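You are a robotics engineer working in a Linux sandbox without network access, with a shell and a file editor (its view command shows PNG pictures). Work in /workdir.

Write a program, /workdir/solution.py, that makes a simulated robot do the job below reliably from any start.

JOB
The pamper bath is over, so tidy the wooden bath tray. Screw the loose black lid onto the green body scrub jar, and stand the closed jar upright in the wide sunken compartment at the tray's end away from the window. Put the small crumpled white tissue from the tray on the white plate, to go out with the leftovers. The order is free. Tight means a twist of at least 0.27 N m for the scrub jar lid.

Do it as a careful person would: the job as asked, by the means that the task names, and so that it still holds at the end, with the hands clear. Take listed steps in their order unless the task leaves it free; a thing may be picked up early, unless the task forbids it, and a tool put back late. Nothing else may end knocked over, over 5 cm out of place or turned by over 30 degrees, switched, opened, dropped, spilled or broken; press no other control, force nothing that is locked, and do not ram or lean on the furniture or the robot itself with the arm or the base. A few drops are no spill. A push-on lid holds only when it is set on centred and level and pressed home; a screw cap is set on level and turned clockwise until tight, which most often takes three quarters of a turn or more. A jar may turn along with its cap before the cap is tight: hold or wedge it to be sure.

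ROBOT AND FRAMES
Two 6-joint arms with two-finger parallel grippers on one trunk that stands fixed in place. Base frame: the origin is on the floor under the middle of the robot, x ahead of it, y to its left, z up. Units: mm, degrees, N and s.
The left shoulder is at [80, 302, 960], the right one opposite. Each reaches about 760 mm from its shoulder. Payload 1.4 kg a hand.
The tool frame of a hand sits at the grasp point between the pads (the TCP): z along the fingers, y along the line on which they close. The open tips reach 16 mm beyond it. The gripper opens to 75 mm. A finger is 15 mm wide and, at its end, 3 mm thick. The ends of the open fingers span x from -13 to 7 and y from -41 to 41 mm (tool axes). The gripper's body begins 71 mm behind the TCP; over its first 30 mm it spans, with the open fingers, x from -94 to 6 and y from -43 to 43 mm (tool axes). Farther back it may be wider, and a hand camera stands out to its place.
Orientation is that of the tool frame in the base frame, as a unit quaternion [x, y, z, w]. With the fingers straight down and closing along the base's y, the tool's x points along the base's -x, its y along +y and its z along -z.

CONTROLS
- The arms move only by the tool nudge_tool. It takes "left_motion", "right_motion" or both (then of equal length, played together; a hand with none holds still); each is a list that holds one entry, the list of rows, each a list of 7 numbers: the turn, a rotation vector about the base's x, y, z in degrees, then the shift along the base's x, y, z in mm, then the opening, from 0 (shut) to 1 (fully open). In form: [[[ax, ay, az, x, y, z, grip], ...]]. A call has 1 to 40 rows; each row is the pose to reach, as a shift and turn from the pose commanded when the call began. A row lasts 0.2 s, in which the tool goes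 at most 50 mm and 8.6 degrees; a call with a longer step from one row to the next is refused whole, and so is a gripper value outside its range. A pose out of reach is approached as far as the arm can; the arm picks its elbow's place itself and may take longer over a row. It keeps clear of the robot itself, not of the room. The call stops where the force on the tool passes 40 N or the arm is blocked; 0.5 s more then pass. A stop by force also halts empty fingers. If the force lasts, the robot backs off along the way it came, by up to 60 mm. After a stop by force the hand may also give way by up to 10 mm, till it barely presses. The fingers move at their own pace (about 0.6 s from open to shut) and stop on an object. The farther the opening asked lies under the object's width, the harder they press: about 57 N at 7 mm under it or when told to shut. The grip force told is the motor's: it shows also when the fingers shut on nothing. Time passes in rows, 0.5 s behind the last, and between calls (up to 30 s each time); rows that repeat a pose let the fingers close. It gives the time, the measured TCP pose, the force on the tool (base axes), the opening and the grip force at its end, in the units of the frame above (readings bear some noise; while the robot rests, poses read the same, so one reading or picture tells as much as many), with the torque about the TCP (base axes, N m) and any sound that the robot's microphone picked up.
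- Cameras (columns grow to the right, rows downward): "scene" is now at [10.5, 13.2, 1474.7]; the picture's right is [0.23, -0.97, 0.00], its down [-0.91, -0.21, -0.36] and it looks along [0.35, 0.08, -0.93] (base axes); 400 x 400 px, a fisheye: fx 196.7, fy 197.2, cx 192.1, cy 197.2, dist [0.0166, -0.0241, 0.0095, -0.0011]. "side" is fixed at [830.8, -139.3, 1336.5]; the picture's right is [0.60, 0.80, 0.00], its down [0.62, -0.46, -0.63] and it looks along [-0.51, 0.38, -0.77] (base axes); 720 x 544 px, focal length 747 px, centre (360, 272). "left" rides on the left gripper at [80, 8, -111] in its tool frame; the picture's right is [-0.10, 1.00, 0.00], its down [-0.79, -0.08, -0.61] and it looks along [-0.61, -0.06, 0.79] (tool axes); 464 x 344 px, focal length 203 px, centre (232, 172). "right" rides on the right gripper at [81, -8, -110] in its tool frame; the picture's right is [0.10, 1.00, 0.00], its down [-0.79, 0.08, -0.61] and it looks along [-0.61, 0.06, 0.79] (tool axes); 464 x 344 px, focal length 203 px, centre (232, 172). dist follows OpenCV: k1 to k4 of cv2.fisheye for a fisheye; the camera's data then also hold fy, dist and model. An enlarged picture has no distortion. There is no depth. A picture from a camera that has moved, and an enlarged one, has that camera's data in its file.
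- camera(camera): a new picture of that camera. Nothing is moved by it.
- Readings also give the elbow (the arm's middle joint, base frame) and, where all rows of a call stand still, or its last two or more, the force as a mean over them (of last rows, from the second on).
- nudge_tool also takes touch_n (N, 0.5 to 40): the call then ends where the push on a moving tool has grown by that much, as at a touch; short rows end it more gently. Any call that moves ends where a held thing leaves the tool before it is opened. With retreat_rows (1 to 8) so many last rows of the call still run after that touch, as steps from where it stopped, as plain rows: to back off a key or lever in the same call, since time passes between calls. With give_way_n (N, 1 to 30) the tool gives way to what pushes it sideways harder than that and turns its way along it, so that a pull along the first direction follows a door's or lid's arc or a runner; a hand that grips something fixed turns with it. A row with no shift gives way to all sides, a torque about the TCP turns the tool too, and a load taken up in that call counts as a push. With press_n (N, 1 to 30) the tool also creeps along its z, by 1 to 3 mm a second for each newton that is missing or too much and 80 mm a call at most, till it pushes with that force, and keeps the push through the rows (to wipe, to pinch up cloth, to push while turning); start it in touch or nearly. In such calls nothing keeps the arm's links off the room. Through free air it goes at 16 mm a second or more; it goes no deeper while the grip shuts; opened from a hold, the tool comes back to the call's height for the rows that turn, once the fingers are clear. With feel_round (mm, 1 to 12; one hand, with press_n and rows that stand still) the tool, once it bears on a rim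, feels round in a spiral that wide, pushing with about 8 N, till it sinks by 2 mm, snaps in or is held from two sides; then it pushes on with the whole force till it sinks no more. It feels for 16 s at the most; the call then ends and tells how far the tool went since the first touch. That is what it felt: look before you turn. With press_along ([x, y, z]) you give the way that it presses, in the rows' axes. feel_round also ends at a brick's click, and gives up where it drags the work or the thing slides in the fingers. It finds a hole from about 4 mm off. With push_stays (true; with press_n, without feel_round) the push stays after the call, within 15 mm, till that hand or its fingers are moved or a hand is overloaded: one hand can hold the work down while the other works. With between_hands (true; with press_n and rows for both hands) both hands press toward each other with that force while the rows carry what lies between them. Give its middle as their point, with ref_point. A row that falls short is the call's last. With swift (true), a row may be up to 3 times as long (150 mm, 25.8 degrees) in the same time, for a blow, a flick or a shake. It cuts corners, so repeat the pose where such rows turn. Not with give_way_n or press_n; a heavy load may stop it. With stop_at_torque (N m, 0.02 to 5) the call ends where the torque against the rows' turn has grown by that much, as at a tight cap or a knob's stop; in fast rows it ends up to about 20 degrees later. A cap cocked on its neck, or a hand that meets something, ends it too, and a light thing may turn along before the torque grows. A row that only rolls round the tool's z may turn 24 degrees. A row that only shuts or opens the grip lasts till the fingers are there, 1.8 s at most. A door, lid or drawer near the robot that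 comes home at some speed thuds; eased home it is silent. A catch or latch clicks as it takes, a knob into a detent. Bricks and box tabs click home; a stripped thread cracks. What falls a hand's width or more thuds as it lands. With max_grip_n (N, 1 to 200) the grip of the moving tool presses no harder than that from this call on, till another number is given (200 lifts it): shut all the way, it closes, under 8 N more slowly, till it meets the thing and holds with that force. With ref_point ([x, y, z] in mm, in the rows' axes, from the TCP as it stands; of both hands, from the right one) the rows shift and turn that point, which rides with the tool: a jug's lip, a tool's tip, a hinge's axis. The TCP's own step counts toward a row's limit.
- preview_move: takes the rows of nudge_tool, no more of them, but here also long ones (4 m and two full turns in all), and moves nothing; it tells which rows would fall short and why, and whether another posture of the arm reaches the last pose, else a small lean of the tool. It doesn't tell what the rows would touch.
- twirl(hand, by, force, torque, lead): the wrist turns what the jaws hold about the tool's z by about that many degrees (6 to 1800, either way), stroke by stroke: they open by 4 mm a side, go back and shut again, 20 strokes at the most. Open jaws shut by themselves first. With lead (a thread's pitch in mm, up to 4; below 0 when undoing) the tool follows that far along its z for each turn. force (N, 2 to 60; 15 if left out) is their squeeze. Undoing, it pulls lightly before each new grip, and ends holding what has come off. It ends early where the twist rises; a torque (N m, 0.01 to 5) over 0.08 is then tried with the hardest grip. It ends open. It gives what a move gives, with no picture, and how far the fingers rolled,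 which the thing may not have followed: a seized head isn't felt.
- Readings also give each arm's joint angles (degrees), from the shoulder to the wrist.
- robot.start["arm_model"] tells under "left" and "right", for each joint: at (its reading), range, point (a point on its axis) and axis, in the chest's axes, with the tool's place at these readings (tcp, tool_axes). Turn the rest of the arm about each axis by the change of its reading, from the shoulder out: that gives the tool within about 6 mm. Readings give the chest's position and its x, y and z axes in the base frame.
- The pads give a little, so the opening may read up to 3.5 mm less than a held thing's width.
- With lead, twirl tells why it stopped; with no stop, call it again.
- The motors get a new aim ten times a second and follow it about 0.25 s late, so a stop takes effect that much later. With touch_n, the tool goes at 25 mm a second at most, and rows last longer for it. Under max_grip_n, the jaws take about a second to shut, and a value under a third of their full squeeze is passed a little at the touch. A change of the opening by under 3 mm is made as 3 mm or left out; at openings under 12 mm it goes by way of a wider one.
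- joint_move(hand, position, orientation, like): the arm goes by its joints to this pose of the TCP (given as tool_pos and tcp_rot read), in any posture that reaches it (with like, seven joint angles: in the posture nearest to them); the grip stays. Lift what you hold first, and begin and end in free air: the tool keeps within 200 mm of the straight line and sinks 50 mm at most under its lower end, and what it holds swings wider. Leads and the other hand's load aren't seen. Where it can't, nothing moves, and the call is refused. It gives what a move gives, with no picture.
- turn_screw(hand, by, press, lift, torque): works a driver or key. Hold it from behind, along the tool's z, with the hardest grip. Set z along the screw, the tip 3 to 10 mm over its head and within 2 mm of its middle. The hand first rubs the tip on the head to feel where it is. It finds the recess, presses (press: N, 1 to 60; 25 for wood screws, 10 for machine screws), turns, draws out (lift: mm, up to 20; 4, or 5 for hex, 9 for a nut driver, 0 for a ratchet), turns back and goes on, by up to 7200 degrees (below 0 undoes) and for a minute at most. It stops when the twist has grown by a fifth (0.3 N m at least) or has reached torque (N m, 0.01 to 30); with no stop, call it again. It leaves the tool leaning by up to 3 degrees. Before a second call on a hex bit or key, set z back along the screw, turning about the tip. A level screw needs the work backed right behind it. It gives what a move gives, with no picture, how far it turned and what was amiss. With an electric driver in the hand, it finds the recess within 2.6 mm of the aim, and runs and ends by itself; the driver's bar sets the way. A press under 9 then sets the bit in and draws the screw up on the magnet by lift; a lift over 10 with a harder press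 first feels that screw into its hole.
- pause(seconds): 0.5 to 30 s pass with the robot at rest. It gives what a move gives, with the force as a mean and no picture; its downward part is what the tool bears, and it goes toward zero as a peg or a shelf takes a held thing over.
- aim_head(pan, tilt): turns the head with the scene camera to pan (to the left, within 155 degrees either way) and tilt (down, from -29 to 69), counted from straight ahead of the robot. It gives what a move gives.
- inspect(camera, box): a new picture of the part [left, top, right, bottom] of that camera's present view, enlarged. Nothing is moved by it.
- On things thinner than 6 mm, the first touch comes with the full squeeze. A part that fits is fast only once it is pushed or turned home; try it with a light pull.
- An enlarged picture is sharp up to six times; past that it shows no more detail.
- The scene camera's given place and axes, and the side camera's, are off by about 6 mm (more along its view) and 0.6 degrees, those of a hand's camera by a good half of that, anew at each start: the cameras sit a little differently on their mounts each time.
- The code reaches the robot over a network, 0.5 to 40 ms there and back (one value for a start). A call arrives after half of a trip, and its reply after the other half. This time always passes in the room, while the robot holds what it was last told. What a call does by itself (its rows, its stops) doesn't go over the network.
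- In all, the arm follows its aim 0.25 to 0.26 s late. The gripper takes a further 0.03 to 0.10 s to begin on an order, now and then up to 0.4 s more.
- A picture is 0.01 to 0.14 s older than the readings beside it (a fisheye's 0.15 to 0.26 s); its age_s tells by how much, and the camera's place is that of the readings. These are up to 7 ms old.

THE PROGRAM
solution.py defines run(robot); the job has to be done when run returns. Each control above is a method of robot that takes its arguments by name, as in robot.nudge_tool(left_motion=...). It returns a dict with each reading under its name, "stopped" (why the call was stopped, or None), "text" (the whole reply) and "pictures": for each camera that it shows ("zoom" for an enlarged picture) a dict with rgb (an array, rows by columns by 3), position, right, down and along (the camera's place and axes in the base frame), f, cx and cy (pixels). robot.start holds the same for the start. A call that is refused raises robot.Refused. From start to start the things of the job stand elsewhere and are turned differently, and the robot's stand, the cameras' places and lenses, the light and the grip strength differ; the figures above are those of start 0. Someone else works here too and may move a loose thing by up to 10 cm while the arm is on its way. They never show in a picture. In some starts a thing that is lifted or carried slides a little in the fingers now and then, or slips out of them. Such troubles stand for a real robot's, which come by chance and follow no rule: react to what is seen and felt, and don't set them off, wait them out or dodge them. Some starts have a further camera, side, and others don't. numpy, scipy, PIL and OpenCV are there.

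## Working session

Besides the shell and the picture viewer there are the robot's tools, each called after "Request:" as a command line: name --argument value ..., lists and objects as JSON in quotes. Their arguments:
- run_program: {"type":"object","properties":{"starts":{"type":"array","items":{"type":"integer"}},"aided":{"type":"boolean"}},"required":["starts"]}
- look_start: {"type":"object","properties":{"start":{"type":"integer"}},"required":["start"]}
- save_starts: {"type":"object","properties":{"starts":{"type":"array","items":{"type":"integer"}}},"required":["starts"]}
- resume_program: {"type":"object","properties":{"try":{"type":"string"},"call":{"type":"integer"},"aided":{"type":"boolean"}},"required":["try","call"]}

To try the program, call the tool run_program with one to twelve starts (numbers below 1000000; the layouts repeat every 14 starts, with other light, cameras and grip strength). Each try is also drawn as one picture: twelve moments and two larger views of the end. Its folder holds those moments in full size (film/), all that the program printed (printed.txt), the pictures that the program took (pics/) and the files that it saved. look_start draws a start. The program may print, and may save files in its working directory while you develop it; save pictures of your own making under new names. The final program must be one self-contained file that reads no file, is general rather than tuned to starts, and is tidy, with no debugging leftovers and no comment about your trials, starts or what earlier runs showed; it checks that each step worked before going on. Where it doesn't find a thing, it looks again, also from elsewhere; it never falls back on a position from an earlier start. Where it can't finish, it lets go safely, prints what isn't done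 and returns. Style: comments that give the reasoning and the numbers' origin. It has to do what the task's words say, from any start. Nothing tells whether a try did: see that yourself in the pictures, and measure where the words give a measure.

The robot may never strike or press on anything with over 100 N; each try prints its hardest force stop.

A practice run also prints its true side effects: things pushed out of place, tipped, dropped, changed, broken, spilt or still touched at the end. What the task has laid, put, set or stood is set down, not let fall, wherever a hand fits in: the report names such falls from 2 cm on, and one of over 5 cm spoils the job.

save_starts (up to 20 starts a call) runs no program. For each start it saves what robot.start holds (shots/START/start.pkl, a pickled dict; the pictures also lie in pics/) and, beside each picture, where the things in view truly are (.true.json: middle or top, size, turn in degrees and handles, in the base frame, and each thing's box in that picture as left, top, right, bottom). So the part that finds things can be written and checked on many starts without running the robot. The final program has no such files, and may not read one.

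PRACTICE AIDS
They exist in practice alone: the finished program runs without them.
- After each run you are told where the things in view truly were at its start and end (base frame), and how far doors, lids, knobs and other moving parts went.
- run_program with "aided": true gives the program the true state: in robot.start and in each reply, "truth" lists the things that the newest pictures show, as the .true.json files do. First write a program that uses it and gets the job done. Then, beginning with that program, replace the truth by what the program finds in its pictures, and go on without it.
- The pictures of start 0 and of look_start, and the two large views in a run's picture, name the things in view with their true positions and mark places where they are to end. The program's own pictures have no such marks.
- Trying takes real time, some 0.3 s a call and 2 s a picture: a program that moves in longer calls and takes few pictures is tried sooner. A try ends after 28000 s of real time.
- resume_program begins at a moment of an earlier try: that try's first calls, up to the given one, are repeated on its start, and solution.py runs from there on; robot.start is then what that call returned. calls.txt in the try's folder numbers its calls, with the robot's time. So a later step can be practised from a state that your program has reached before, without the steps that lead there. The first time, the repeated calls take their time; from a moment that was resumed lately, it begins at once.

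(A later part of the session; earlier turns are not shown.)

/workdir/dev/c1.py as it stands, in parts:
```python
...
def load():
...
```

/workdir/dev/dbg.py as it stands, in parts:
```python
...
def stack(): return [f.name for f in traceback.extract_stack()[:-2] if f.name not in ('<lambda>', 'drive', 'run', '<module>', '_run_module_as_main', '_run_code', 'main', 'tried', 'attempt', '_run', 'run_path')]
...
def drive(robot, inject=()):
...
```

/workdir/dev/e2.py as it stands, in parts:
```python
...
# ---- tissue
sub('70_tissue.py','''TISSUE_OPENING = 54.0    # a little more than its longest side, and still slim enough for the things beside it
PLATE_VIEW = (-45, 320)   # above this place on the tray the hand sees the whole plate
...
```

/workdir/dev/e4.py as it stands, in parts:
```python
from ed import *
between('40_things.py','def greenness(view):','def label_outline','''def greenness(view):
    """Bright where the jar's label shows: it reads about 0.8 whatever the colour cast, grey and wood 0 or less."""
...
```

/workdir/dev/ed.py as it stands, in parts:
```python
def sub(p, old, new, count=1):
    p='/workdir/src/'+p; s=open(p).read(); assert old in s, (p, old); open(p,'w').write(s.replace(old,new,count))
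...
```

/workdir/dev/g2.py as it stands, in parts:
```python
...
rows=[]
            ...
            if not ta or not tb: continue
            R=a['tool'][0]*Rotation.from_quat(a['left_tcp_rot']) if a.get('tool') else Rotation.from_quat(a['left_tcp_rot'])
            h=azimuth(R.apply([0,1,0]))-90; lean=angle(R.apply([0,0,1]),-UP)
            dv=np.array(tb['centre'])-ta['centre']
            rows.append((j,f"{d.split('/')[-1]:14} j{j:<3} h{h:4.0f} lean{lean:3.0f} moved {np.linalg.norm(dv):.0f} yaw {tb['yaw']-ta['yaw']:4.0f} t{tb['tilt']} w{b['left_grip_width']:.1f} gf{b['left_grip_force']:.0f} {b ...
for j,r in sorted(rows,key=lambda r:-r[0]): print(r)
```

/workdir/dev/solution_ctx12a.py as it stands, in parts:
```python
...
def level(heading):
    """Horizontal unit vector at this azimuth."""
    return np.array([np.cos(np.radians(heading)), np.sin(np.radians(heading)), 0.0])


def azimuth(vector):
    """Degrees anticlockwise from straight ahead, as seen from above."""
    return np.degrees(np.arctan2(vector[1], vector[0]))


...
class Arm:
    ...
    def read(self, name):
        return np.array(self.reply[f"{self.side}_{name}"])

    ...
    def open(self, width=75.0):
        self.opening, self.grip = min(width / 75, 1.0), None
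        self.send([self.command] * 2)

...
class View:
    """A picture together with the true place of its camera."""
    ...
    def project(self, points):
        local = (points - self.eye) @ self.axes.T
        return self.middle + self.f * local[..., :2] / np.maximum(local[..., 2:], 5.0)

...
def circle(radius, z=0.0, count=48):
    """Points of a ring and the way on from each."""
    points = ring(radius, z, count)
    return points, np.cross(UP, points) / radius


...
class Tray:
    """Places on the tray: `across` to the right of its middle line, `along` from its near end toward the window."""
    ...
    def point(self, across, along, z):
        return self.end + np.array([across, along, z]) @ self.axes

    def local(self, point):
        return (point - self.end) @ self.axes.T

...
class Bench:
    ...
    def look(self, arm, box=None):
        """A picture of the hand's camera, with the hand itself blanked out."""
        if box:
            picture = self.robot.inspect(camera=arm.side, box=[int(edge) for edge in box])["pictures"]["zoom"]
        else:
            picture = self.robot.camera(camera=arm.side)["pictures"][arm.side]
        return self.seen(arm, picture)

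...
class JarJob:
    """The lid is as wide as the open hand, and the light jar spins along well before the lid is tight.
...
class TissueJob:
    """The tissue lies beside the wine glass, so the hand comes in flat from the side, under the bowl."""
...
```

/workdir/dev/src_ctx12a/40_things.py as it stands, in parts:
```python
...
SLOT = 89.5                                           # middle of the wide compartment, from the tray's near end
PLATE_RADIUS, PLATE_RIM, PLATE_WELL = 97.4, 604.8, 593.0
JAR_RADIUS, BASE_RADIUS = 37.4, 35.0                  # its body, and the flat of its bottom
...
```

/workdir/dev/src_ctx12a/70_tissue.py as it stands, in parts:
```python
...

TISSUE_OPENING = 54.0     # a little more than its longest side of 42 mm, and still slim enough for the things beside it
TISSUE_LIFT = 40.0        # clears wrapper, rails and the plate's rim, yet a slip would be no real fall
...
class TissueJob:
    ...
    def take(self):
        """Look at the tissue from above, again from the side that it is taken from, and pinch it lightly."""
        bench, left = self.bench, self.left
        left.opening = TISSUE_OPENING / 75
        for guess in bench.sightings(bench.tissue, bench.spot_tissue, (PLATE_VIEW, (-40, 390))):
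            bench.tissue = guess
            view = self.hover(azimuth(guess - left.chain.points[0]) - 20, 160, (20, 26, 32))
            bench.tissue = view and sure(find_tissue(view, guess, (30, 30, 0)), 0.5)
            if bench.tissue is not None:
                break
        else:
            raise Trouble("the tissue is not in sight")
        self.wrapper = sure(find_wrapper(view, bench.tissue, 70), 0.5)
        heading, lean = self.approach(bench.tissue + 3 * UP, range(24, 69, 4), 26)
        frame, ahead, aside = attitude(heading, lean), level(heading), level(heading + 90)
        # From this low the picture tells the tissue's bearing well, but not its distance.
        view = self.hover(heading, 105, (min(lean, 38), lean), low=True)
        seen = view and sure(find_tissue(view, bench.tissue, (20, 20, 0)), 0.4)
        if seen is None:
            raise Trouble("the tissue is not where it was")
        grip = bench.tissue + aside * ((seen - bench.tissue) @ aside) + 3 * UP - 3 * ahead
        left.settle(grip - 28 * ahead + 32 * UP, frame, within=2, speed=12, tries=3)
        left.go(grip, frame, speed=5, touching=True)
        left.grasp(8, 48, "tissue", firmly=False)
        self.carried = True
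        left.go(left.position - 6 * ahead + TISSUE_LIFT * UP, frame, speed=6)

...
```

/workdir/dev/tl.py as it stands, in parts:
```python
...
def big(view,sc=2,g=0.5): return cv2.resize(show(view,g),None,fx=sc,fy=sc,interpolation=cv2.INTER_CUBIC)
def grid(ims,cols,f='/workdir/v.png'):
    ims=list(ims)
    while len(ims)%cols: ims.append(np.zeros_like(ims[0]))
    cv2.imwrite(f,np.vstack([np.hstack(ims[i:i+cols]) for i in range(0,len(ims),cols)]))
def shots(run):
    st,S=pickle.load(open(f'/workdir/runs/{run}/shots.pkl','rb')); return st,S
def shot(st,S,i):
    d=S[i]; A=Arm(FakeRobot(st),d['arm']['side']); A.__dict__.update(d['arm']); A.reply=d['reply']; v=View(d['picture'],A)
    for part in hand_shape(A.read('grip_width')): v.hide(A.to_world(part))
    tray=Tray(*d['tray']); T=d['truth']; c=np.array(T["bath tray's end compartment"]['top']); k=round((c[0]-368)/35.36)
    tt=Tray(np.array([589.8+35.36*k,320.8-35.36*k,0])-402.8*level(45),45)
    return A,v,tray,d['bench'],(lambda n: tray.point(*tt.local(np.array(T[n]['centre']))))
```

Request:
resume_program --try "075_start7025" --call 134 --aided true

```text
start 7025: the program ran to its end; ended at 349 s after 82 calls; force stops 0; side effects: none; picture: runs/086_start7025/film.png
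truly, at the start (base frame, mm): body scrub jar middle [417.0, 174.0, 629.0], turned 61.0 degrees; bath tray's end compartment top [403.0, 64.0, 570.0], turned -45.0 degrees; crumpled tissue middle [629.0, 400.0, 604.0], turned -15.0 degrees; snack plate middle [608.0, 238.0, 598.0], turned -45.0 degrees; orange slice middle [687.0, 369.0, 733.0], turned -52.0 degrees; wine glass middle [697.0, 380.0, 697.0], turned -45.0 degrees; lime slice middle [698.0, 381.0, 721.0], turned -50.0 degrees; crumpled wrapper middle [595.0, 363.0, 599.0], turned -35.0 degrees; orange slice middle [708.0, 390.0, 722.0], turned -44.0 degrees; scrub jar lid middle [516.0, 106.0, 595.0], turned -45.0 degrees; chocolate bar middle [656.0, 270.0, 604.0], turned -56.0 degrees; bath tray middle [625.0, 286.0, 580.0], turned -45.0 degrees; cheese slice middle [642.0, 200.0, 606.0], turned -33.0 degrees; cheese slice middle [640.0, 201.0, 602.0], turned -38.0 degrees
truly, at the end (base frame, mm): body scrub jar middle [410.0, 63.0, 611.0], turned -33.0 degrees; bath tray's end compartment top [403.0, 64.0, 570.0], turned -45.0 degrees; crumpled tissue middle [611.0, 399.0, 604.0], turned 9.0 degrees; snack plate middle [608.0, 238.0, 598.0], turned -45.0 degrees; crumpled wrapper middle [590.0, 357.0, 599.0], turned -38.0 degrees; bath tray middle [625.0, 286.0, 580.0], turned -45.0 degrees; chocolate bar middle [656.0, 270.0, 604.0], turned -56.0 degrees; lime slice middle [697.0, 381.0, 721.0], turned -51.0 degrees; wine glass middle [697.0, 380.0, 697.0], turned -45.0 degrees; orange slice middle [708.0, 390.0, 722.0], turned -44.0 degrees; orange slice middle [686.0, 368.0, 736.0], turned -52.0 degrees; soap bar middle [787.0, 361.0, 610.0], turned -48.0 degrees; soap dish middle [787.0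, 361.0, 593.0], turned -48.0 degrees; rolled flannel middle [809.0, 447.0, 611.0], its own corners [[745.0, 489.0, 622.0], [762.0, 499.0, 617.0], [784.0, 515.0, 590.0], [771.0, 508.0, 590.0]], 16% lying open; cheese slice middle [640.0, 201.0, 602.0], turned -38.0 degrees; cheese slice middle [642.0, 200.0, 606.0], turned -34.0 degrees
start [55, 29, 55]
risen [-5.7 -2.8  6.5]
 cycle 0 shut w 24.2 gf 5.1 [55, 28, 55]
 cycle 10 shut w 14.0 gf 4.3 [53, 27, 53]
 cycle 10 open w 48.4 gf 0.1 [53, 26, 53]
 cycle 12 shut w 0.0 gf 28.1 [53, 25, 53]
cycles 14 0/26/w24 0/0/w19 0/-15/w18 0/3/w18 0/10/w0 0/-2/w0 0/-3/w14 0/-3/w17 0/-2/w16 0/-3/w16 0/-1/w14 0/6/w17 0/1/w0 0/7/w18
```

```bash
cd /workdir; cat > dev/f5.py <<'EOF'
# dev: how far are the fingertips above the deck, and does closing there catch on the strip?
import numpy as np
def state(r):
    T = {t['name'][:9] + str(int(t.get('size', [0])[0])): t for t in r.get('truth') or []}
    return [T[k]['tilt'] for k in sorted(T) if k[:4] in ('lime', 'oran')], [(*map(int, t['centre']), int(t['yaw'])) for k, t in T.items() if k.startswith('crumpled 4')]
def run(robot):
    p0 = np.array(robot.start['left_tool_pos'])
    def move(g, dz, **k): return robot.nudge_tool(left_motion=[[[0, 0, 0, 0, 0, dz, g / 75]] * 3], **k)
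    print('down', *[tuple((np.array(move(54, -1.5)['left_tool_pos']) - p0).round(1)[[0, 2]].tolist()) for k in range(9)])
    for w in (40, 54, 36, 54, 36):
        r = move(w, 0, max_grip_n=200); print(w, r['left_grip_width'], r['left_grip_force'], (np.array(r['left_tool_pos']) - p0).round(1), *state(r))
EOF
cp dev/f5.py solution.py
```

```text
(no output)
```

Request:
resume_program --try "075_start7025" --call 134 --aided true

```text
start 7025: the program ran to its end; ended at 253 s after 14 calls; force stops 0; side effects: bath tray is still touched; tissue is still touched; picture: runs/087_start7025/film.png
truly, at the start (base frame, mm): body scrub jar middle [417.0, 174.0, 629.0], turned 61.0 degrees; bath tray's end compartment top [403.0, 64.0, 570.0], turned -45.0 degrees; crumpled tissue middle [629.0, 400.0, 604.0], turned -15.0 degrees; snack plate middle [608.0, 238.0, 598.0], turned -45.0 degrees; orange slice middle [687.0, 369.0, 733.0], turned -52.0 degrees; wine glass middle [697.0, 380.0, 697.0], turned -45.0 degrees; lime slice middle [698.0, 381.0, 721.0], turned -50.0 degrees; crumpled wrapper middle [595.0, 363.0, 599.0], turned -35.0 degrees; orange slice middle [708.0, 390.0, 722.0], turned -44.0 degrees; scrub jar lid middle [516.0, 106.0, 595.0], turned -45.0 degrees; chocolate bar middle [656.0, 270.0, 604.0], turned -56.0 degrees; bath tray middle [625.0, 286.0, 580.0], turned -45.0 degrees; cheese slice middle [642.0, 200.0, 606.0], turned -33.0 degrees; cheese slice middle [640.0, 201.0, 602.0], turned -38.0 degrees
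truly, at the end (base frame, mm): body scrub jar middle [410.0, 63.0, 611.0], turned -33.0 degrees; bath tray's end compartment top [403.0, 64.0, 570.0], turned -45.0 degrees; crumpled tissue middle [624.0, 396.0, 604.0], turned -3.0 degrees; snack plate middle [608.0, 238.0, 598.0], turned -45.0 degrees; crumpled wrapper middle [591.0, 358.0, 599.0], turned -31.0 degrees; bath tray middle [625.0, 286.0, 580.0], turned -45.0 degrees; chocolate bar middle [656.0, 270.0, 604.0], turned -56.0 degrees; lime slice middle [698.0, 381.0, 721.0], turned -50.0 degrees; wine glass middle [697.0, 380.0, 697.0], turned -45.0 degrees; orange slice middle [708.0, 390.0, 722.0], turned -44.0 degrees; orange slice middle [686.0, 368.0, 736.0], turned -52.0 degrees; soap bar middle [787.0, 361.0, 610.0], turned -48.0 degrees; soap dish middle [787.0, 361.0, 593.0], turned -48.0 degrees; rolled flannel middle [809.0, 447.0, 611.0], its own corners [[745.0, 489.0, 623.0], [762.0, 499.0, 617.0], [784.0, 515.0, 590.0], [771.0, 508.0, 590.0]], 15% lying open; cheese slice middle [640.0, 201.0, 602.0], turned -38.0 degrees; cheese slice middle [642.0, 200.0, 606.0], turned -34.0 degrees
down (-0.7, -0.8) (0.7, -1.5) (1.8, -2.4) (2.9, -2.8) (3.1, -3.2) (4.0, -3.9) (4.3, -4.5) (5.7, -5.4) (6.6, -6.3)
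40 40.2 0.1 [ 6.1 -3.5 -7.1] [55, 25, 55] [(628, 398, 604, -8)]
54 53.8 0.1 [ 6.5 -2.2 -7.1] [55, 25, 55] [(628, 398, 604, -8)]
36 36.3 1.1 [ 6.  -4.3 -7.5] [55, 25, 55] [(624, 396, 604, -3)]
54 54.2 0.0 [ 6.  -3.2 -7.4] [55, 25, 55] [(624, 396, 604, -3)]
36 36.3 1.4 [ 6.3 -4.4 -7.8] [55, 25, 55] [(624, 396, 604, -3)]
```

```bash
cd /workdir/dev; python3 - <<'EOF'
s=open('g2.py').read()
s=s.replace("rows.append((j,f\"", "if abs(ta['yaw']+15)<2 and b['left_grip_width']>5: rows.append((j,int(d.split('start')[-1])%14,int(dv[0]),int(dv[1]),round(h)))\n            if 0: rows.append((j,f\"")
s=s[:s.index('for j,r in sorted')]+'''
print('events (j,layout,dx,dy,h):',[r for r in rows if r[0]>0])
for L in range(14): print(L,[(r[0],*r[2:]) for r in rows if r[1]==L])
'''
open('g3.py','w').write(s)
EOF
python3 g3.py
```

```text
events (j,layout,dx,dy,h): [(3, 0, 1, -4, -2), (16, 11, 3, -2, -4), (3, 12, 1, -4, 2), (2, 0, 0, -3, 8), (3, 0, 1, -2, -2), (3, 9, 0, -2, 5), (15, 12, 0, -2, 1), (3, 0, 1, -4, 6)]
0 [(3, 1, -4, -2), (2, 0, -3, 8), (0, 1, -6, 7), (3, 1, -2, -2), (0, 0, -4, 6), (3, 1, -4, 6)]
1 [(0, -1, -2, -9), (0, 0, -1, -1), (0, 0, 1, -9), (0, 0, 1, -3), (0, -1, 1, -1), (0, 0, 1, 6), (0, 0, 0, -2)]
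2 [(0, 0, -1, -8), (0, 0, 1, -8), (0, 0, 1, -1)]
3 [(0, -14, -4, -5), (0, 0, -2, -5), (0, -1, -3, -5), (0, -3, -3, -6)]
4 [(0, -4, -3, -5), (0, -2, -3, -6)]
5 [(0, -1, -2, -2), (0, 0, -1, -3), (0, -1, -2, -3), (0, 0, -2, -3), (0, 0, -1, -2)]
6 [(0, -9, -6, -1)]
7 [(0, -1, -3, -1), (0, -7, -4, -1)]
8 [(0, 0, 1, -7), (0, 3, 2, -5), (0, 4, 2, -6)]
9 [(0, 0, 1, -2), (0, 0, 0, -1), (0, 0, 0, -2), (3, 0, -2, 5)]
10 [(0, 0, 5, -9), (0, 0, 4, -1), (0, 0, 4, -2), (0, 0, 4, -2), (0, 1, 6, -2), (0, -1, 7, -2), (0, -1, 5, -2), (0, -1, 5, -2)]
11 [(16, 3, -2, -4), (0, 0, -2, 2)]
12 [(0, 0, -1, -7), (3, 1, -4, 2), (0, 0, -2, -5), (15, 0, -2, 1)]
13 [(0, 0, -1, -2), (0, 0, -1, -3), (0, 0, 1, -2), (0, 0, 3, -2), (0, 0, 1, -1)]
```

```bash
cd /workdir/dev; cat tl.py; cat > g4.py <<'EOF'
from tl import *
start,S=pickle.load(open('/workdir/runs/074_start57/shots.pkl','rb'))
tiles=[]
for s in [s for s in S if s['where']=='hover' and s['picture']['rgb'].shape[1]>500][:2]:
    v=View(s['picture']); sk=s['arm']['skew']; off=s['arm']['offset']; r=s['reply']
    R=sk*Rotation.from_quat(r['left_tcp_rot']); P=np.array(r['left_tool_pos'])+off+R.apply(WRIST_TO_TCP)-(sk.inv()*R).apply(WRIST_TO_TCP)
    v.axes=sk.apply(v.axes); v.eye=P+R.apply(s['arm']['lens']); T=Tray(*s['tray'])
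    im=(255*(v.rgb/255)**0.5).astype(np.uint8)[...,::-1].copy()
    for a in range(-120,41,20):
        for l in range(440,531,10):
            p=v.project(T.point(a,l,DECK)); cv2.circle(im,tuple(int(x) for x in p),1,(0,255,0),-1)
            if a==-20: cv2.putText(im,str(l),(int(p[0])+3,int(p[1])),0,0.35,(0,255,255),1)
            if l==530: cv2.putText(im,str(a),(int(p[0])+3,int(p[1])),0,0.35,(255,255,0),1)
    print(T.local(np.array(s['truth']['crumpled tissue']['centre'])), T.local(np.array(s['truth']['wine glass']['centre'])))
    tiles.append(im)
cv2.imwrite('/workdir/v.png',np.hstack(tiles))
EOF
python3 g4.py
```

```text
# offline harness: loads src into one namespace
import glob,pickle,time,sys
for f in sorted(glob.glob('/workdir/src/*.py')): exec(compile(open(f).read(),f,'exec'))
np.set_printoptions(precision=1,suppress=True,linewidth=170)
STARTS=(5,22,7,0,34,11); S2=np.sqrt(.5)
class FakeRobot:
    def __init__(s,st): s.start=st
def loadlog(s,run='024'):
    st,log=pickle.load(open(f'/workdir/runs/{run}_start{s}/log.pkl','rb'))
    T={t['name']:t for t in st['truth']}
    k=round((T["bath tray's end compartment"]['top'][0]-368)/35.36)
    c=np.array([589.8+35.36*k,320.8-35.36*k,0])
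    return st,log,T,c
def show(view,g=0.5): return np.ascontiguousarray((255*(view.rgb/255)**g).astype(np.uint8)[...,::-1])
def dots(im,view,P,col=(0,255,0),sc=1):
    for u,v in view.project(np.asarray(P,float).reshape(-1,3)):
        u=(u+.5)*sc-.5; v=(v+.5)*sc-.5
        if 0<=u<im.shape[1]-1 and 0<=v<im.shape[0]-1:
            if sc>1: cv2.circle(im,(int(round(u)),int(round(v))),1,col,-1)
            else: im[int(round(v)),int(round(u))]=col
def big(view,sc=2,g=0.5): return cv2.resize(show(view,g),None,fx=sc,fy=sc,interpolation=cv2.INTER_CUBIC)
def grid(ims,cols,f='/workdir/v.png'):
    ims=list(ims)
    while len(ims)%cols: ims.append(np.zeros_like(ims[0]))
    cv2.imwrite(f,np.vstack([np.hstack(ims[i:i+cols]) for i in range(0,len(ims),cols)]))
def shots(run):
    st,S=pickle.load(open(f'/workdir/runs/{run}/shots.pkl','rb')); return st,S
def shot(st,S,i):
    d=S[i]; A=Arm(FakeRobot(st),d['arm']['side']); A.__dict__.update(d['arm']); A.reply=d['reply']; v=View(d['picture'],A)
    for part in hand_shape(A.read('grip_width')): v.hide(A.to_world(part))
    tray=Tray(*d['tray']); T=d['truth']; c=np.array(T["bath tray's end compartment"]['top']); k=round((c[0]-368)/35.36)
    tt=Tray(np.array([589.8+35.36*k,320.8-35.36*k,0])-402.8*level(45),45)
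    return A,v,tray,d['bench'],(lambda n: tray.point(*tt.local(np.array(T[n]['centre']))))Traceback (most recent call last):
  File "/workdir/dev/g4.py", line 16, in <module>
    cv2.imwrite('/workdir/v.png',np.hstack(tiles))
                                 ~~~~~~~~~^^^^^^^
    return _nx.concatenate(arrs, 1, dtype=dtype, casting=casting)
           ~~~~~~~~~~~~~~~^^^^^^^^^^^^^^^^^^^^^^^^^^^^^^^^^^^^^^^
ValueError: need at least one array to concatenate
```

View /workdir/v.png

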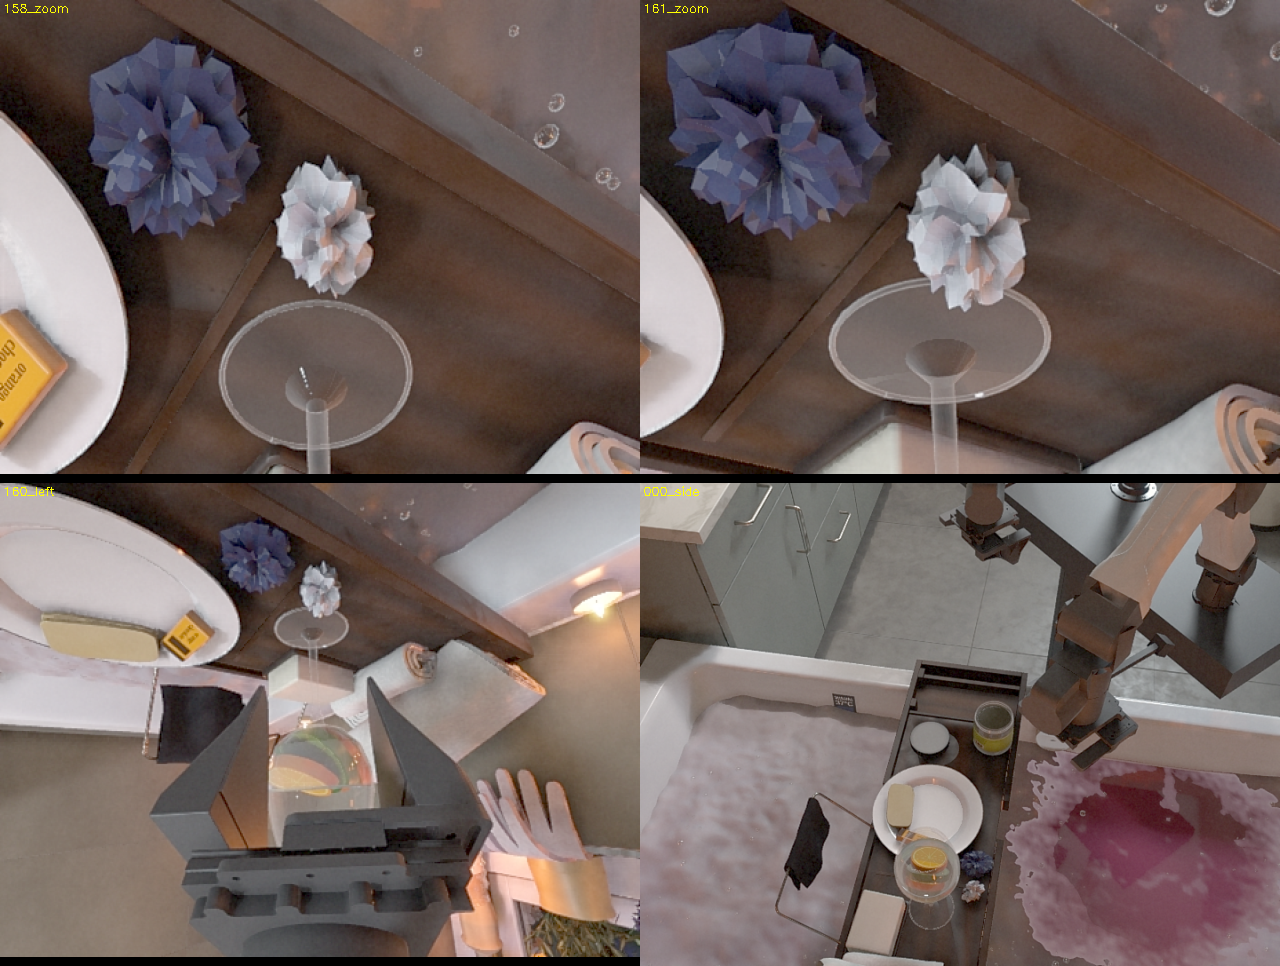

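```bash
cd /workdir/dev && cat > g4.py <<'EOF'
from tl import *
st,S=shots('074_start57'); tiles=[]
I=[i for i,s in enumerate(S) if s['where']=='hover']; print(I,[S[i]['picture']['rgb'].shape for i in I])
for i in I[1::2][:2]:
    A,v,T,b,tr=shot(st,S,i); k=600/v.rgb.shape[1]; im=big(v,k)
    for a in range(-120,41,20):
        for l in range(440,531,10):
            p=(v.project(T.point(a,l,DECK))+.5)*k; cv2.circle(im,tuple(int(x) for x in p),1,(0,255,0),-1)
            if a==-20: cv2.putText(im,str(l),(int(p[0])+3,int(p[1])),0,0.35,(0,255,255),1)
            if l==530: cv2.putText(im,str(a),(int(p[0])+3,int(p[1])),0,0.35,(255,255,0),1)
    print(T.local(tr('crumpled tissue')), T.local(tr('wine glass')), T.local(b['tissue']))
    tiles.append(im[:440])
grid(tiles,2)
EOF
python3 g4.py
```

```text
[27, 28, 29, 30] [(344, 464, 3), (344, 464, 3), (344, 464, 3), (344, 464, 3)]
[-78.5 487.2 604. ] [-16.3 521.2 697. ] [-81.  489.5 604. ]
[-78.5 487.2 604. ] [-16.3 521.2 697. ] [-79.6 489.8 604. ]
```

View /workdir/v.png

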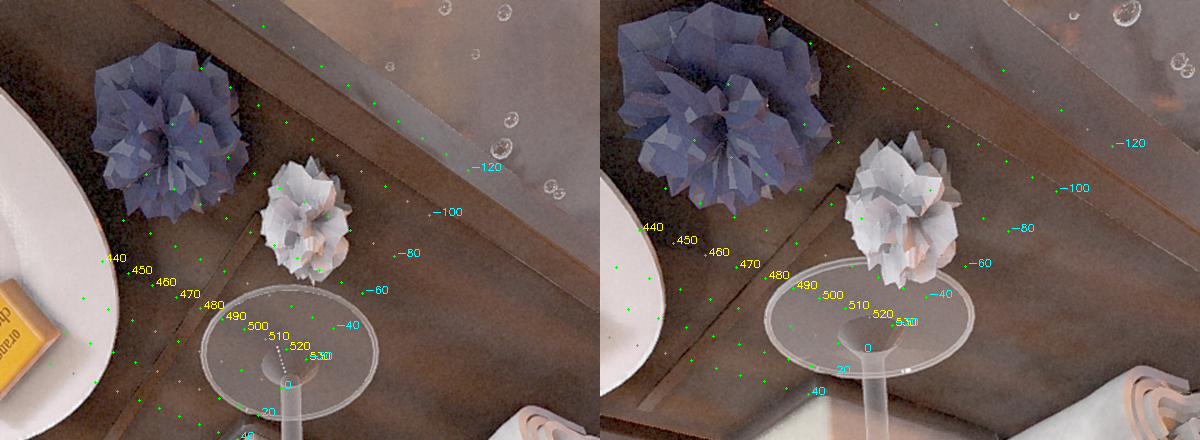

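```bash
cd /workdir/dev && python3 - <<'EOF'
from ed import *
sub('40_things.py', "PLATE_RADIUS, PLATE_RIM", "RIB = 477.0                                           # a low strip across the top, from the same end\nPLATE_RADIUS, PLATE_RIM")
sub('70_tissue.py', "TISSUE_OPENING = 54.0 ", "TISSUE_OPENING = 56.0 ")
sub('70_tissue.py', """        left.go(grip, frame, speed=5, touching=True)
""", """        # Squeezed against the rib, the tissue would jolt the tray and upset the fruit in the glass. So the hand keeps
        # to one side by a little more than it errs, and the closing fingers move the tissue away from the rib.
        beyond = bench.tray.local(bench.tissue)[1] - RIB
        away = np.sign(beyond * aside @ bench.tray.axes[1]) if abs(beyond) < 30 else 0
        left.go(grip + 6 * away * aside, frame, speed=5, touching=True)
""")
EOF
cat > r6.py <<'EOF'
# dev: the tissue job alone
JarJob.work = lambda self: None
def run(robot): drive(robot)
EOF
cat > g5.py <<'EOF'
from tl import *
for d in sorted(sum((glob.glob(f'/workdir/runs/{r}_start*') for r in sys.argv[1:]),[]),key=lambda d:int(d.split('start')[-1])%14):
    T=pickle.load(open(f'{d}/trace.pkl','rb'))
    def fr(x): return {n[:4]+str(int(L['size'][0])):L['tilt'] for n,L in x['truth'].items() if n[:4] in('lime','oran')}
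    A={};B={}
    for x in T[::-1]: A.update(fr(x))
    for x in T: B.update(fr(x))
    def last(i,n):
        for x in T[:i+1][::-1]:
            if n in x['truth']: return x['truth'][n]
    for i,t in enumerate(T):
        if 'take' in t['who'] and 'grasp' in t['who']:
            P=[last(k,'crumpled tissue') for k in (i-2,i-1,i,i+1)]; c=[np.array(p['centre']) for p in P]
            W=[np.array(last(k,'crumpled wrapper')['centre']) for k in (i-2,len(T))]
            print(d.split('/')[-1],'L',int(d.split('start')[-1])%14,'come',(c[1]-c[0])[:2],'pinch',(c[2]-c[1]),'yaw',P[2]['yaw']-P[0]['yaw'],'t',P[2]['tilt'],'w',t['left_grip_width'],T[i+1]['left_grip_width'],'wrap',(W[1]-W[0])[:2],'fruit',max(abs(A[k]-B[k]) for k in A))
EOF
cd .. && ./build r6
```

```text
1807 solution.py
```

Request:
run_program --starts '[70,67,68,66,65,64]' --aided true

```text
start 70: the program ran to its end; ended at 62 s after 34 calls; force stops 0; side effects: none; picture: runs/088_start70/film.png
truly, at the start (base frame, mm): body scrub jar middle [399.0, 214.0, 629.0], turned -152.0 degrees; bath tray's end compartment top [368.0, 99.0, 570.0], turned -45.0 degrees; crumpled tissue middle [594.0, 436.0, 604.0], turned -15.0 degrees; snack plate middle [573.0, 273.0, 598.0], turned -45.0 degrees; scrub jar lid middle [481.0, 141.0, 595.0], turned -45.0 degrees; crumpled wrapper middle [560.0, 399.0, 599.0], turned -35.0 degrees; orange slice middle [651.0, 404.0, 733.0], turned -52.0 degrees; wine glass middle [662.0, 416.0, 697.0], turned -45.0 degrees; lime slice middle [662.0, 416.0, 721.0], turned -50.0 degrees; cheese slice middle [606.0, 235.0, 606.0], turned -33.0 degrees; chocolate bar middle [621.0, 306.0, 604.0], turned -56.0 degrees; cheese slice middle [605.0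, 236.0, 602.0], turned -38.0 degrees; bath tray middle [590.0, 321.0, 580.0], turned -45.0 degrees; orange slice middle [672.0, 426.0, 722.0], turned -44.0 degrees
truly, at the end (base frame, mm): body scrub jar middle [399.0, 214.0, 629.0], turned -152.0 degrees; bath tray's end compartment top [368.0, 99.0, 570.0], turned -45.0 degrees; crumpled tissue middle [559.0, 280.0, 609.0], turned -35.0 degrees; snack plate middle [573.0, 273.0, 598.0], turned -45.0 degrees; crumpled wrapper middle [560.0, 399.0, 599.0], turned -35.0 degrees; orange slice middle [651.0, 404.0, 733.0], turned -52.0 degrees; wine glass middle [662.0, 416.0, 697.0], turned -45.0 degrees
truly, parts that move: wire book rest turns from 0 (shut) to 35 (open) degrees: -0 at the start, -0 to -0 on the way, -0 at the end

start 67: the program ran to its end; ended at 65 s after 37 calls; force stops 0; side effects: none; picture: runs/088_start67/film.png
truly, at the start (base frame, mm): body scrub jar middle [417.0, 174.0, 629.0], turned 61.0 degrees; bath tray's end compartment top [403.0, 64.0, 570.0], turned -45.0 degrees; crumpled tissue middle [629.0, 400.0, 604.0], turned -15.0 degrees; snack plate middle [608.0, 238.0, 598.0], turned -45.0 degrees; crumpled wrapper middle [595.0, 364.0, 599.0], turned -35.0 degrees; orange slice middle [686.0, 369.0, 733.0], turned -52.0 degrees; wine glass middle [697.0, 381.0, 697.0], turned -45.0 degrees; lime slice middle [698.0, 381.0, 721.0], turned -50.0 degrees; orange slice middle [708.0, 390.0, 722.0], turned -44.0 degrees; scrub jar lid middle [516.0, 106.0, 595.0], turned -45.0 degrees; bath tray middle [625.0, 286.0, 580.0], turned -45.0 degrees; chocolate bar middle [656.0, 271.0, 604.0], turned -56.0 degrees; cheese slice middle [642.0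, 200.0, 606.0], turned -33.0 degrees; cheese slice middle [640.0, 201.0, 602.0], turned -38.0 degrees
truly, at the end (base frame, mm): body scrub jar middle [417.0, 174.0, 629.0], turned 61.0 degrees; bath tray's end compartment top [403.0, 64.0, 570.0], turned -45.0 degrees; crumpled tissue middle [588.0, 250.0, 609.0], turned -11.0 degrees; snack plate middle [608.0, 238.0, 598.0], turned -45.0 degrees
truly, parts that move: wire book rest turns from 0 (shut) to 35 (open) degrees: -0 at the start, -0 to -0 on the way, -0 at the end

start 68: the program ran to its end; ended at 64 s after 35 calls; force stops 0; side effects: none; picture: runs/088_start68/film.png
truly, at the start (base frame, mm): body scrub jar middle [438.0, 153.0, 629.0], turned -137.0 degrees; bath tray's end compartment top [403.0, 64.0, 570.0], turned -45.0 degrees; crumpled tissue middle [629.0, 400.0, 604.0], turned -15.0 degrees; snack plate middle [608.0, 238.0, 598.0], turned -45.0 degrees; scrub jar lid middle [516.0, 106.0, 595.0], turned -45.0 degrees; crumpled wrapper middle [595.0, 363.0, 599.0], turned -35.0 degrees; orange slice middle [687.0, 369.0, 733.0], turned -52.0 degrees; wine glass middle [697.0, 380.0, 697.0], turned -45.0 degrees; lime slice middle [698.0, 381.0, 721.0], turned -50.0 degrees; cheese slice middle [642.0, 200.0, 606.0], turned -33.0 degrees; chocolate bar middle [656.0, 270.0, 604.0], turned -56.0 degrees; cheese slice middle [640.0, 201.0, 602.0], turned -38.0 degrees; bath tray middle [625.0, 286.0, 580.0], turned -45.0 degrees; orange slice middle [708.0, 390.0, 722.0], turned -44.0 degrees
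truly, at the end (base frame, mm): body scrub jar middle [438.0, 153.0, 629.0], turned -137.0 degrees; bath tray's end compartment top [403.0, 64.0, 570.0], turned -45.0 degrees; crumpled tissue middle [598.0, 241.0, 609.0], turned -17.0 degrees; snack plate middle [608.0, 238.0, 598.0], turned -45.0 degrees
truly, parts that move: wire book rest turns from 0 (shut) to 35 (open) degrees: -0 at the start, -0 to -0 on the way, -0 at the end

start 66: the program ran to its end; ended at 64 s after 35 calls; force stops 0; side effects: none; picture: runs/088_start66/film.png
truly, at the start (base frame, mm): body scrub jar middle [468.0, 123.0, 629.0], turned -49.0 degrees; bath tray's end compartment top [438.0, 28.0, 570.0], turned -45.0 degrees; crumpled tissue middle [665.0, 365.0, 604.0], turned -15.0 degrees; snack plate middle [643.0, 203.0, 598.0], turned -45.0 degrees; scrub jar lid middle [552.0, 71.0, 595.0], turned -45.0 degrees; crumpled wrapper middle [631.0, 328.0, 599.0], turned -35.0 degrees; orange slice middle [722.0, 334.0, 733.0], turned -51.0 degrees; wine glass middle [732.0, 345.0, 697.0], turned -45.0 degrees; lime slice middle [733.0, 346.0, 721.0], turned -50.0 degrees; cheese slice middle [677.0, 165.0, 606.0], turned -33.0 degrees; cheese slice middle [675.0, 166.0, 602.0], turned -38.0 degrees; orange slice middle [743.0, 355.0, 722.0], turned -44.0 degrees; chocolate bar middle [691.0, 235.0, 604.0], turned -56.0 degrees; bath tray middle [660.0, 251.0, 580.0], turned -45.0 degrees
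truly, at the end (base frame, mm): body scrub jar middle [468.0, 123.0, 629.0], turned -49.0 degrees; bath tray's end compartment top [438.0, 28.0, 570.0], turned -45.0 degrees; crumpled tissue middle [630.0, 213.0, 609.0], turned -19.0 degrees; snack plate middle [643.0, 202.0, 598.0], turned -45.0 degrees
truly, parts that move: wire book rest turns from 0 (shut) to 35 (open) degrees: -0 at the start, -0 to -0 on the way, -0 at the end

start 65: the program ran to its end; ended at 61 s after 33 calls; force stops 0; side effects: none; picture: runs/088_start65/film.png
truly, at the start (base frame, mm): body scrub jar middle [399.0, 199.0, 629.0], turned 70.0 degrees; bath tray's end compartment top [368.0, 99.0, 570.0], turned -45.0 degrees; crumpled tissue middle [594.0, 436.0, 604.0], turned -15.0 degrees; snack plate middle [573.0, 273.0, 598.0], turned -45.0 degrees; crumpled wrapper middle [560.0, 399.0, 599.0], turned -35.0 degrees; scrub jar lid middle [481.0, 141.0, 595.0], turned -45.0 degrees; orange slice middle [651.0, 404.0, 733.0], turned -52.0 degrees; wine glass middle [662.0, 416.0, 697.0], turned -45.0 degrees; lime slice middle [662.0, 416.0, 721.0], turned -50.0 degrees; orange slice middle [672.0, 426.0, 722.0], turned -44.0 degrees; bath tray middle [590.0, 321.0, 580.0], turned -45.0 degrees; chocolate bar middle [621.0, 306.0, 604.0], turned -56.0 degrees; cheese slice middle [606.0, 235.0, 606.0], turned -33.0 degrees; cheese slice middle [605.0, 236.0, 602.0], turned -38.0 degrees
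truly, at the end (base frame, mm): body scrub jar middle [399.0, 199.0, 629.0], turned 70.0 degrees; bath tray's end compartment top [368.0, 99.0, 570.0], turned -45.0 degrees; crumpled tissue middle [560.0, 286.0, 609.0], turned 2.0 degrees; snack plate middle [573.0, 273.0, 598.0], turned -45.0 degrees; crumpled wrapper middle [560.0, 399.0, 599.0], turned -35.0 degrees; orange slice middle [651.0, 404.0, 733.0], turned -52.0 degrees; wine glass middle [662.0, 416.0, 697.0], turned -45.0 degrees; lime slice middle [662.0, 416.0, 721.0], turned -50.0 degrees; orange slice middle [672.0, 426.0, 722.0], turned -44.0 degrees
truly, parts that move: wire book rest turns from 0 (shut) to 35 (open) degrees: -0 at the start, -0 to -0 on the way, -0 at the end

start 64: the program ran to its end; ended at 67 s after 37 calls; force stops 0; side effects: none; picture: runs/088_start64/film.png
truly, at the start (base frame, mm): body scrub jar middle [456.0, 177.0, 629.0], turned 50.0 degrees; bath tray's end compartment top [403.0, 64.0, 570.0], turned -45.0 degrees; crumpled tissue middle [629.0, 400.0, 604.0], turned -15.0 degrees; snack plate middle [608.0, 238.0, 598.0], turned -45.0 degrees; scrub jar lid middle [516.0, 106.0, 595.0], turned -45.0 degrees; orange slice middle [687.0, 369.0, 733.0], turned -52.0 degrees; crumpled wrapper middle [595.0, 363.0, 599.0], turned -35.0 degrees; wine glass middle [697.0, 380.0, 697.0], turned -45.0 degrees; lime slice middle [698.0, 381.0, 721.0], turned -50.0 degrees; orange slice middle [708.0, 390.0, 722.0], turned -44.0 degrees; cheese slice middle [642.0, 200.0, 606.0], turned -33.0 degrees; chocolate bar middle [656.0, 270.0, 604.0], turned -56.0 degrees; cheese slice middle [640.0, 201.0, 602.0], turned -38.0 degrees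; bath tray middle [625.0, 286.0, 580.0], turned -45.0 degrees
truly, at the end (base frame, mm): body scrub jar middle [456.0, 177.0, 629.0], turned 50.0 degrees; bath tray's end compartment top [403.0, 64.0, 570.0], turned -45.0 degrees; crumpled tissue middle [597.0, 244.0, 609.0], turned -23.0 degrees; snack plate middle [608.0, 238.0, 598.0], turned -45.0 degrees
truly, parts that move: wire book rest turns from 0 (shut) to 35 (open) degrees: -0 at the start, -0 to -0 on the way, -0 at the end
```

```bash
cd /workdir/dev && python3 g5.py 088; grep -l Trouble ../runs/088*/printed.txt
```

```text
088_start70 L 0 come [0. 0.] pinch [0. 3. 0.] yaw 0.0 t 1 w 25.8 25.8 wrap [0. 0.] fruit 0
088_start64 L 8 come [0. 0.] pinch [0. 4. 0.] yaw 3.0 t 1 w 25.5 25.5 wrap [0. 0.] fruit 0
088_start65 L 9 come [0. 0.] pinch [0. 4. 0.] yaw 10.0 t 0 w 24.5 24.5 wrap [0. 0.] fruit 0
088_start66 L 10 come [0. 0.] pinch [-1.  9.  0.] yaw 3.0 t 1 w 24.0 24.0 wrap [0. 0.] fruit 0
088_start67 L 11 come [0. 0.] pinch [ 0. -2.  0.] yaw 1.0 t 1 w 25.5 23.8 wrap [0. 0.] fruit 3
088_start68 L 12 come [0. 0.] pinch [0. 0. 0.] yaw 0.0 t 0 w 25.6 25.6 wrap [0. 0.] fruit 0
```

```bash
cd /workdir/dev && cat > g6.py <<'EOF'
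from tl import *
for d in sorted(sum((glob.glob(f'/workdir/runs/{r}_start*') for r in sys.argv[1:]),[]),key=lambda d:int(d.split('start')[-1])%14):
    T=pickle.load(open(f'{d}/trace.pkl','rb'))
    i=[i for i,t in enumerate(T) if 'take' in t['who'] and 'grasp' in t['who']][0]
    j=max(k for k in range(i) if T[k]['name']=='inspect')
    def pose(t):
        sk,off=t['tool']; R=sk*Rotation.from_quat(t['left_tcp_rot']); return np.array(t['left_tool_pos'])+off+R.apply(WRIST_TO_TCP)-(sk.inv()*R).apply(WRIST_TO_TCP),R
    P,R=pose(T[i-1]); h=azimuth(R.apply([0,1,0]))-90; ax=np.array([level(h),level(h+90),UP])
    print(d.split('/')[-1],'h%.0f'%h,*[ax@(pose(T[k])[0]-P) for k in range(j+1,i+1)],' q',*[np.array(T[k]['left_joint angles'])[[0,5,6]] for k in (j-2,j,i-2,i-1)])
EOF
python3 g6.py 088
```

```text
Traceback (most recent call last):
  File "/workdir/dev/g6.py", line 5, in <module>
    j=max(k for k in range(i) if T[k]['name']=='inspect')
ValueError: max() iterable argument is empty
```

```bash
cd /workdir/dev && python3 - <<'EOF'
s=open('g6.py').read()
s=s.replace("j=max(k for k in range(i) if T[k]['name']=='inspect')","j=max(k for k in range(i) if 'hover' in T[k]['who']); T[j]['tool']=T[j+1]['tool']")
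s=s.replace("range(j+1,i+1)","range(j,i+1)").replace("(j-2,j,i-2,i-1)","(j-1,j,i-2,i-1)")
open('g6.py','w').write(s)
EOF
python3 g6.py 088; grep -A4 hover ../runs/088_start67/printed.txt | cut -c1-150; grep -A4 hover ../runs/088_start66/printed.txt | cut -c1-150
```

```text
088_start70 h7 [-49.9  -6.5 100.7] [-31.4  -5.8  30. ] [0. 0. 0.] [-1.5  0.5 -1.8]  q [-16.2  82.8  -7.1] [-16.5  82.4  -7.5] [-17.3  79.7  -5.3] [-17.1  80.1  -5.2]
088_start64 h3 [-45.4  -0.2  95.2] [-29.9  -7.3  26.8] [-29.7  -3.4  28.1] [-29.2  -7.2  29.5] [0. 0. 0.] [-1.   0.7 -2.8]  q [-12.7  82.8 -18.7] [-12.1  85.3  -5.1] [-11.9  83.5  -3.6] [-12.2  83.4  -3.8]
088_start65 h-9 [-43.   -2.3 103.6] [-28.   -6.1  31.6] [0. 0. 0.] [-0.5 -0.7 -1.8]  q [-16.9  81.3 -19.6] [-21.   72.2 -23. ] [-23.3  63.3 -15.8] [-22.2  63.9 -14.9]
088_start66 h-2 [-44.9   4.3  95.2] [-29.3  -5.9  30. ] [0. 0. 0.] [-0.5  0.3 -2.2]  q [ -8.9  81.8 -18.4] [-8.8 84.8 -5.2] [-8.5 83.4 -2.8] [-8.5 83.8 -3. ]
088_start67 h2 [-48.   -6.3  99. ] [-29.4  -7.   30.4] [0. 0. 0.] [-0.8 -0.7 -2. ]  q [-12.2  81.2 -23.7] [-12.   83.7 -10.5] [-12.6  80.   -7.3] [-12.8  79.7  -7.1]
088_start68 h2 [-43.5  -2.5 101.9] [-27.5  -5.5  30.5] [0. 0. 0.] [-0.1  0.  -0.8]  q [-11.9  84.6 -22.2] [-10.8  86.   -8. ] [-11.1  83.2  -5.9] [-11.3  83.1  -5.9]
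  [2] c18 take>hover L [-120.9  451.9  764.1] h-10 w56.0 | tis [-78.3 486.5 604. ] t0 plate [ 21.4 357.1 598. ] t0
     corr [-2.   0.2 -0.7] [ 3.3 -5.7 -1.1] m0.88
  [3] c19 take>hover L [-114.5  450.2  763. ] h-11 w56.0 | tis [-78.3 486.5 604. ] t0 plate [ 21.4 357.1 598. ] t0
     find_tissue [-79.1 485.8 604. ] 0.75
     find_wrapper [-79.4 434.9 599. ] 0.84
  [4] c21 take>hover L [-113.9  448.3  707.1] h2 w56.0 | tis [-78.3 486.5 604. ] t0 plate [ 21.4 357.1 598. ] t0
     corr [-0.7 -0.  -0.5] [ 1.4 -0.1  0.8] m0.76
  [5] c22 take>hover L [-112.8  449.3  708. ] h1 w56.0 | tis [-78.3 486.5 604. ] t0 plate [ 21.4 357.1 598. ] t0
     find_tissue [-76.7 486.2 604. ] 0.70
  [6] c29 put L [  9.9 357.  648.1] h-6 w23.8 | tis [  5.9 359.9 642. ] t33 plate [ 21.4 357.1 598. ] t0
     find_plate [ 28.2 352.4 604.8] 0.49
  [7] c36 overlook L [-45.1 320.  770.8] h-45 w39.4 | jar [-68.4 176.8 629. ] t0 lid [ 49.7 198.7 595. ] t0
  [2] c16 take>hover L [-122.5  465.8  765.9] h-15 w56.0 | tis [-78.1 487.2 604. ] t0 plate [ 20.9 357.1 598. ] t0
     corr [-0.7  0.4 -0.3] [ 1.1 -3.4 -1.1] m0.87
  [3] c17 take>hover L [-119.3  464.2  764.8] h-15 w56.0 | tis [-78.1 487.2 604. ] t0 plate [ 20.9 357.1 598. ] t0
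     find_tissue [-78.5 489.8 604. ] 0.78
     find_wrapper [-82.1 438.2 599. ] 0.80
  [4] c19 take>hover L [-115.6  458.1  706.4] h-2 w56.0 | tis [-78.1 487.2 604. ] t0 plate [ 20.9 357.1 598. ] t0
     corr [ 0.4  0.8 -0.1] [ 2.2  7.7 -3. ] m0.73
  [5] c20 take>hover L [-119.5  465.1  703.4] h-3 w56.0 | tis [-78.1 487.2 604. ] t0 plate [ 20.9 357.1 598. ] t0
     find_tissue [-76.7 490.  604. ] 0.71
  [6] c27 put L [ 10.8 359.9 644.8] h-9 w24.0 | tis [  8.9 359.2 640. ] t24 plate [ 20.9 357.1 598. ] t0
     find_plate [ 27.5 357.7 604.8] 0.48
  [7] c34 overlook L [-44.5 319.6 770.5] h-45 w40.0 | jar [-46.3 176.8 629. ] t0 lid [ 49.9 199.4 595. ] t0
```

```bash
cd /workdir; cat > dev/r7.py <<'EOF'
# dev: the tissue job alone, with pictures just before and at the grip pose
JarJob.work = lambda self: None
_go, _grasp = Arm.go, Arm.grasp
def go(self, *a, **k):
    if k.get('speed') == 5 and 'take' in stack(): BENCH.look(self, GRIP_VIEW)
    return _go(self, *a, **k)
def grasp(self, *a, **k):
    BENCH.look(self, GRIP_VIEW)
    return _grasp(self, *a, **k)
Arm.go, Arm.grasp = go, grasp
TissueJob.put = lambda self, spot: (_ for _ in ()).throw(KeyError('enough'))
def run(robot): drive(robot)
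EOF
./build r7
```

```text
1816 solution.py
```

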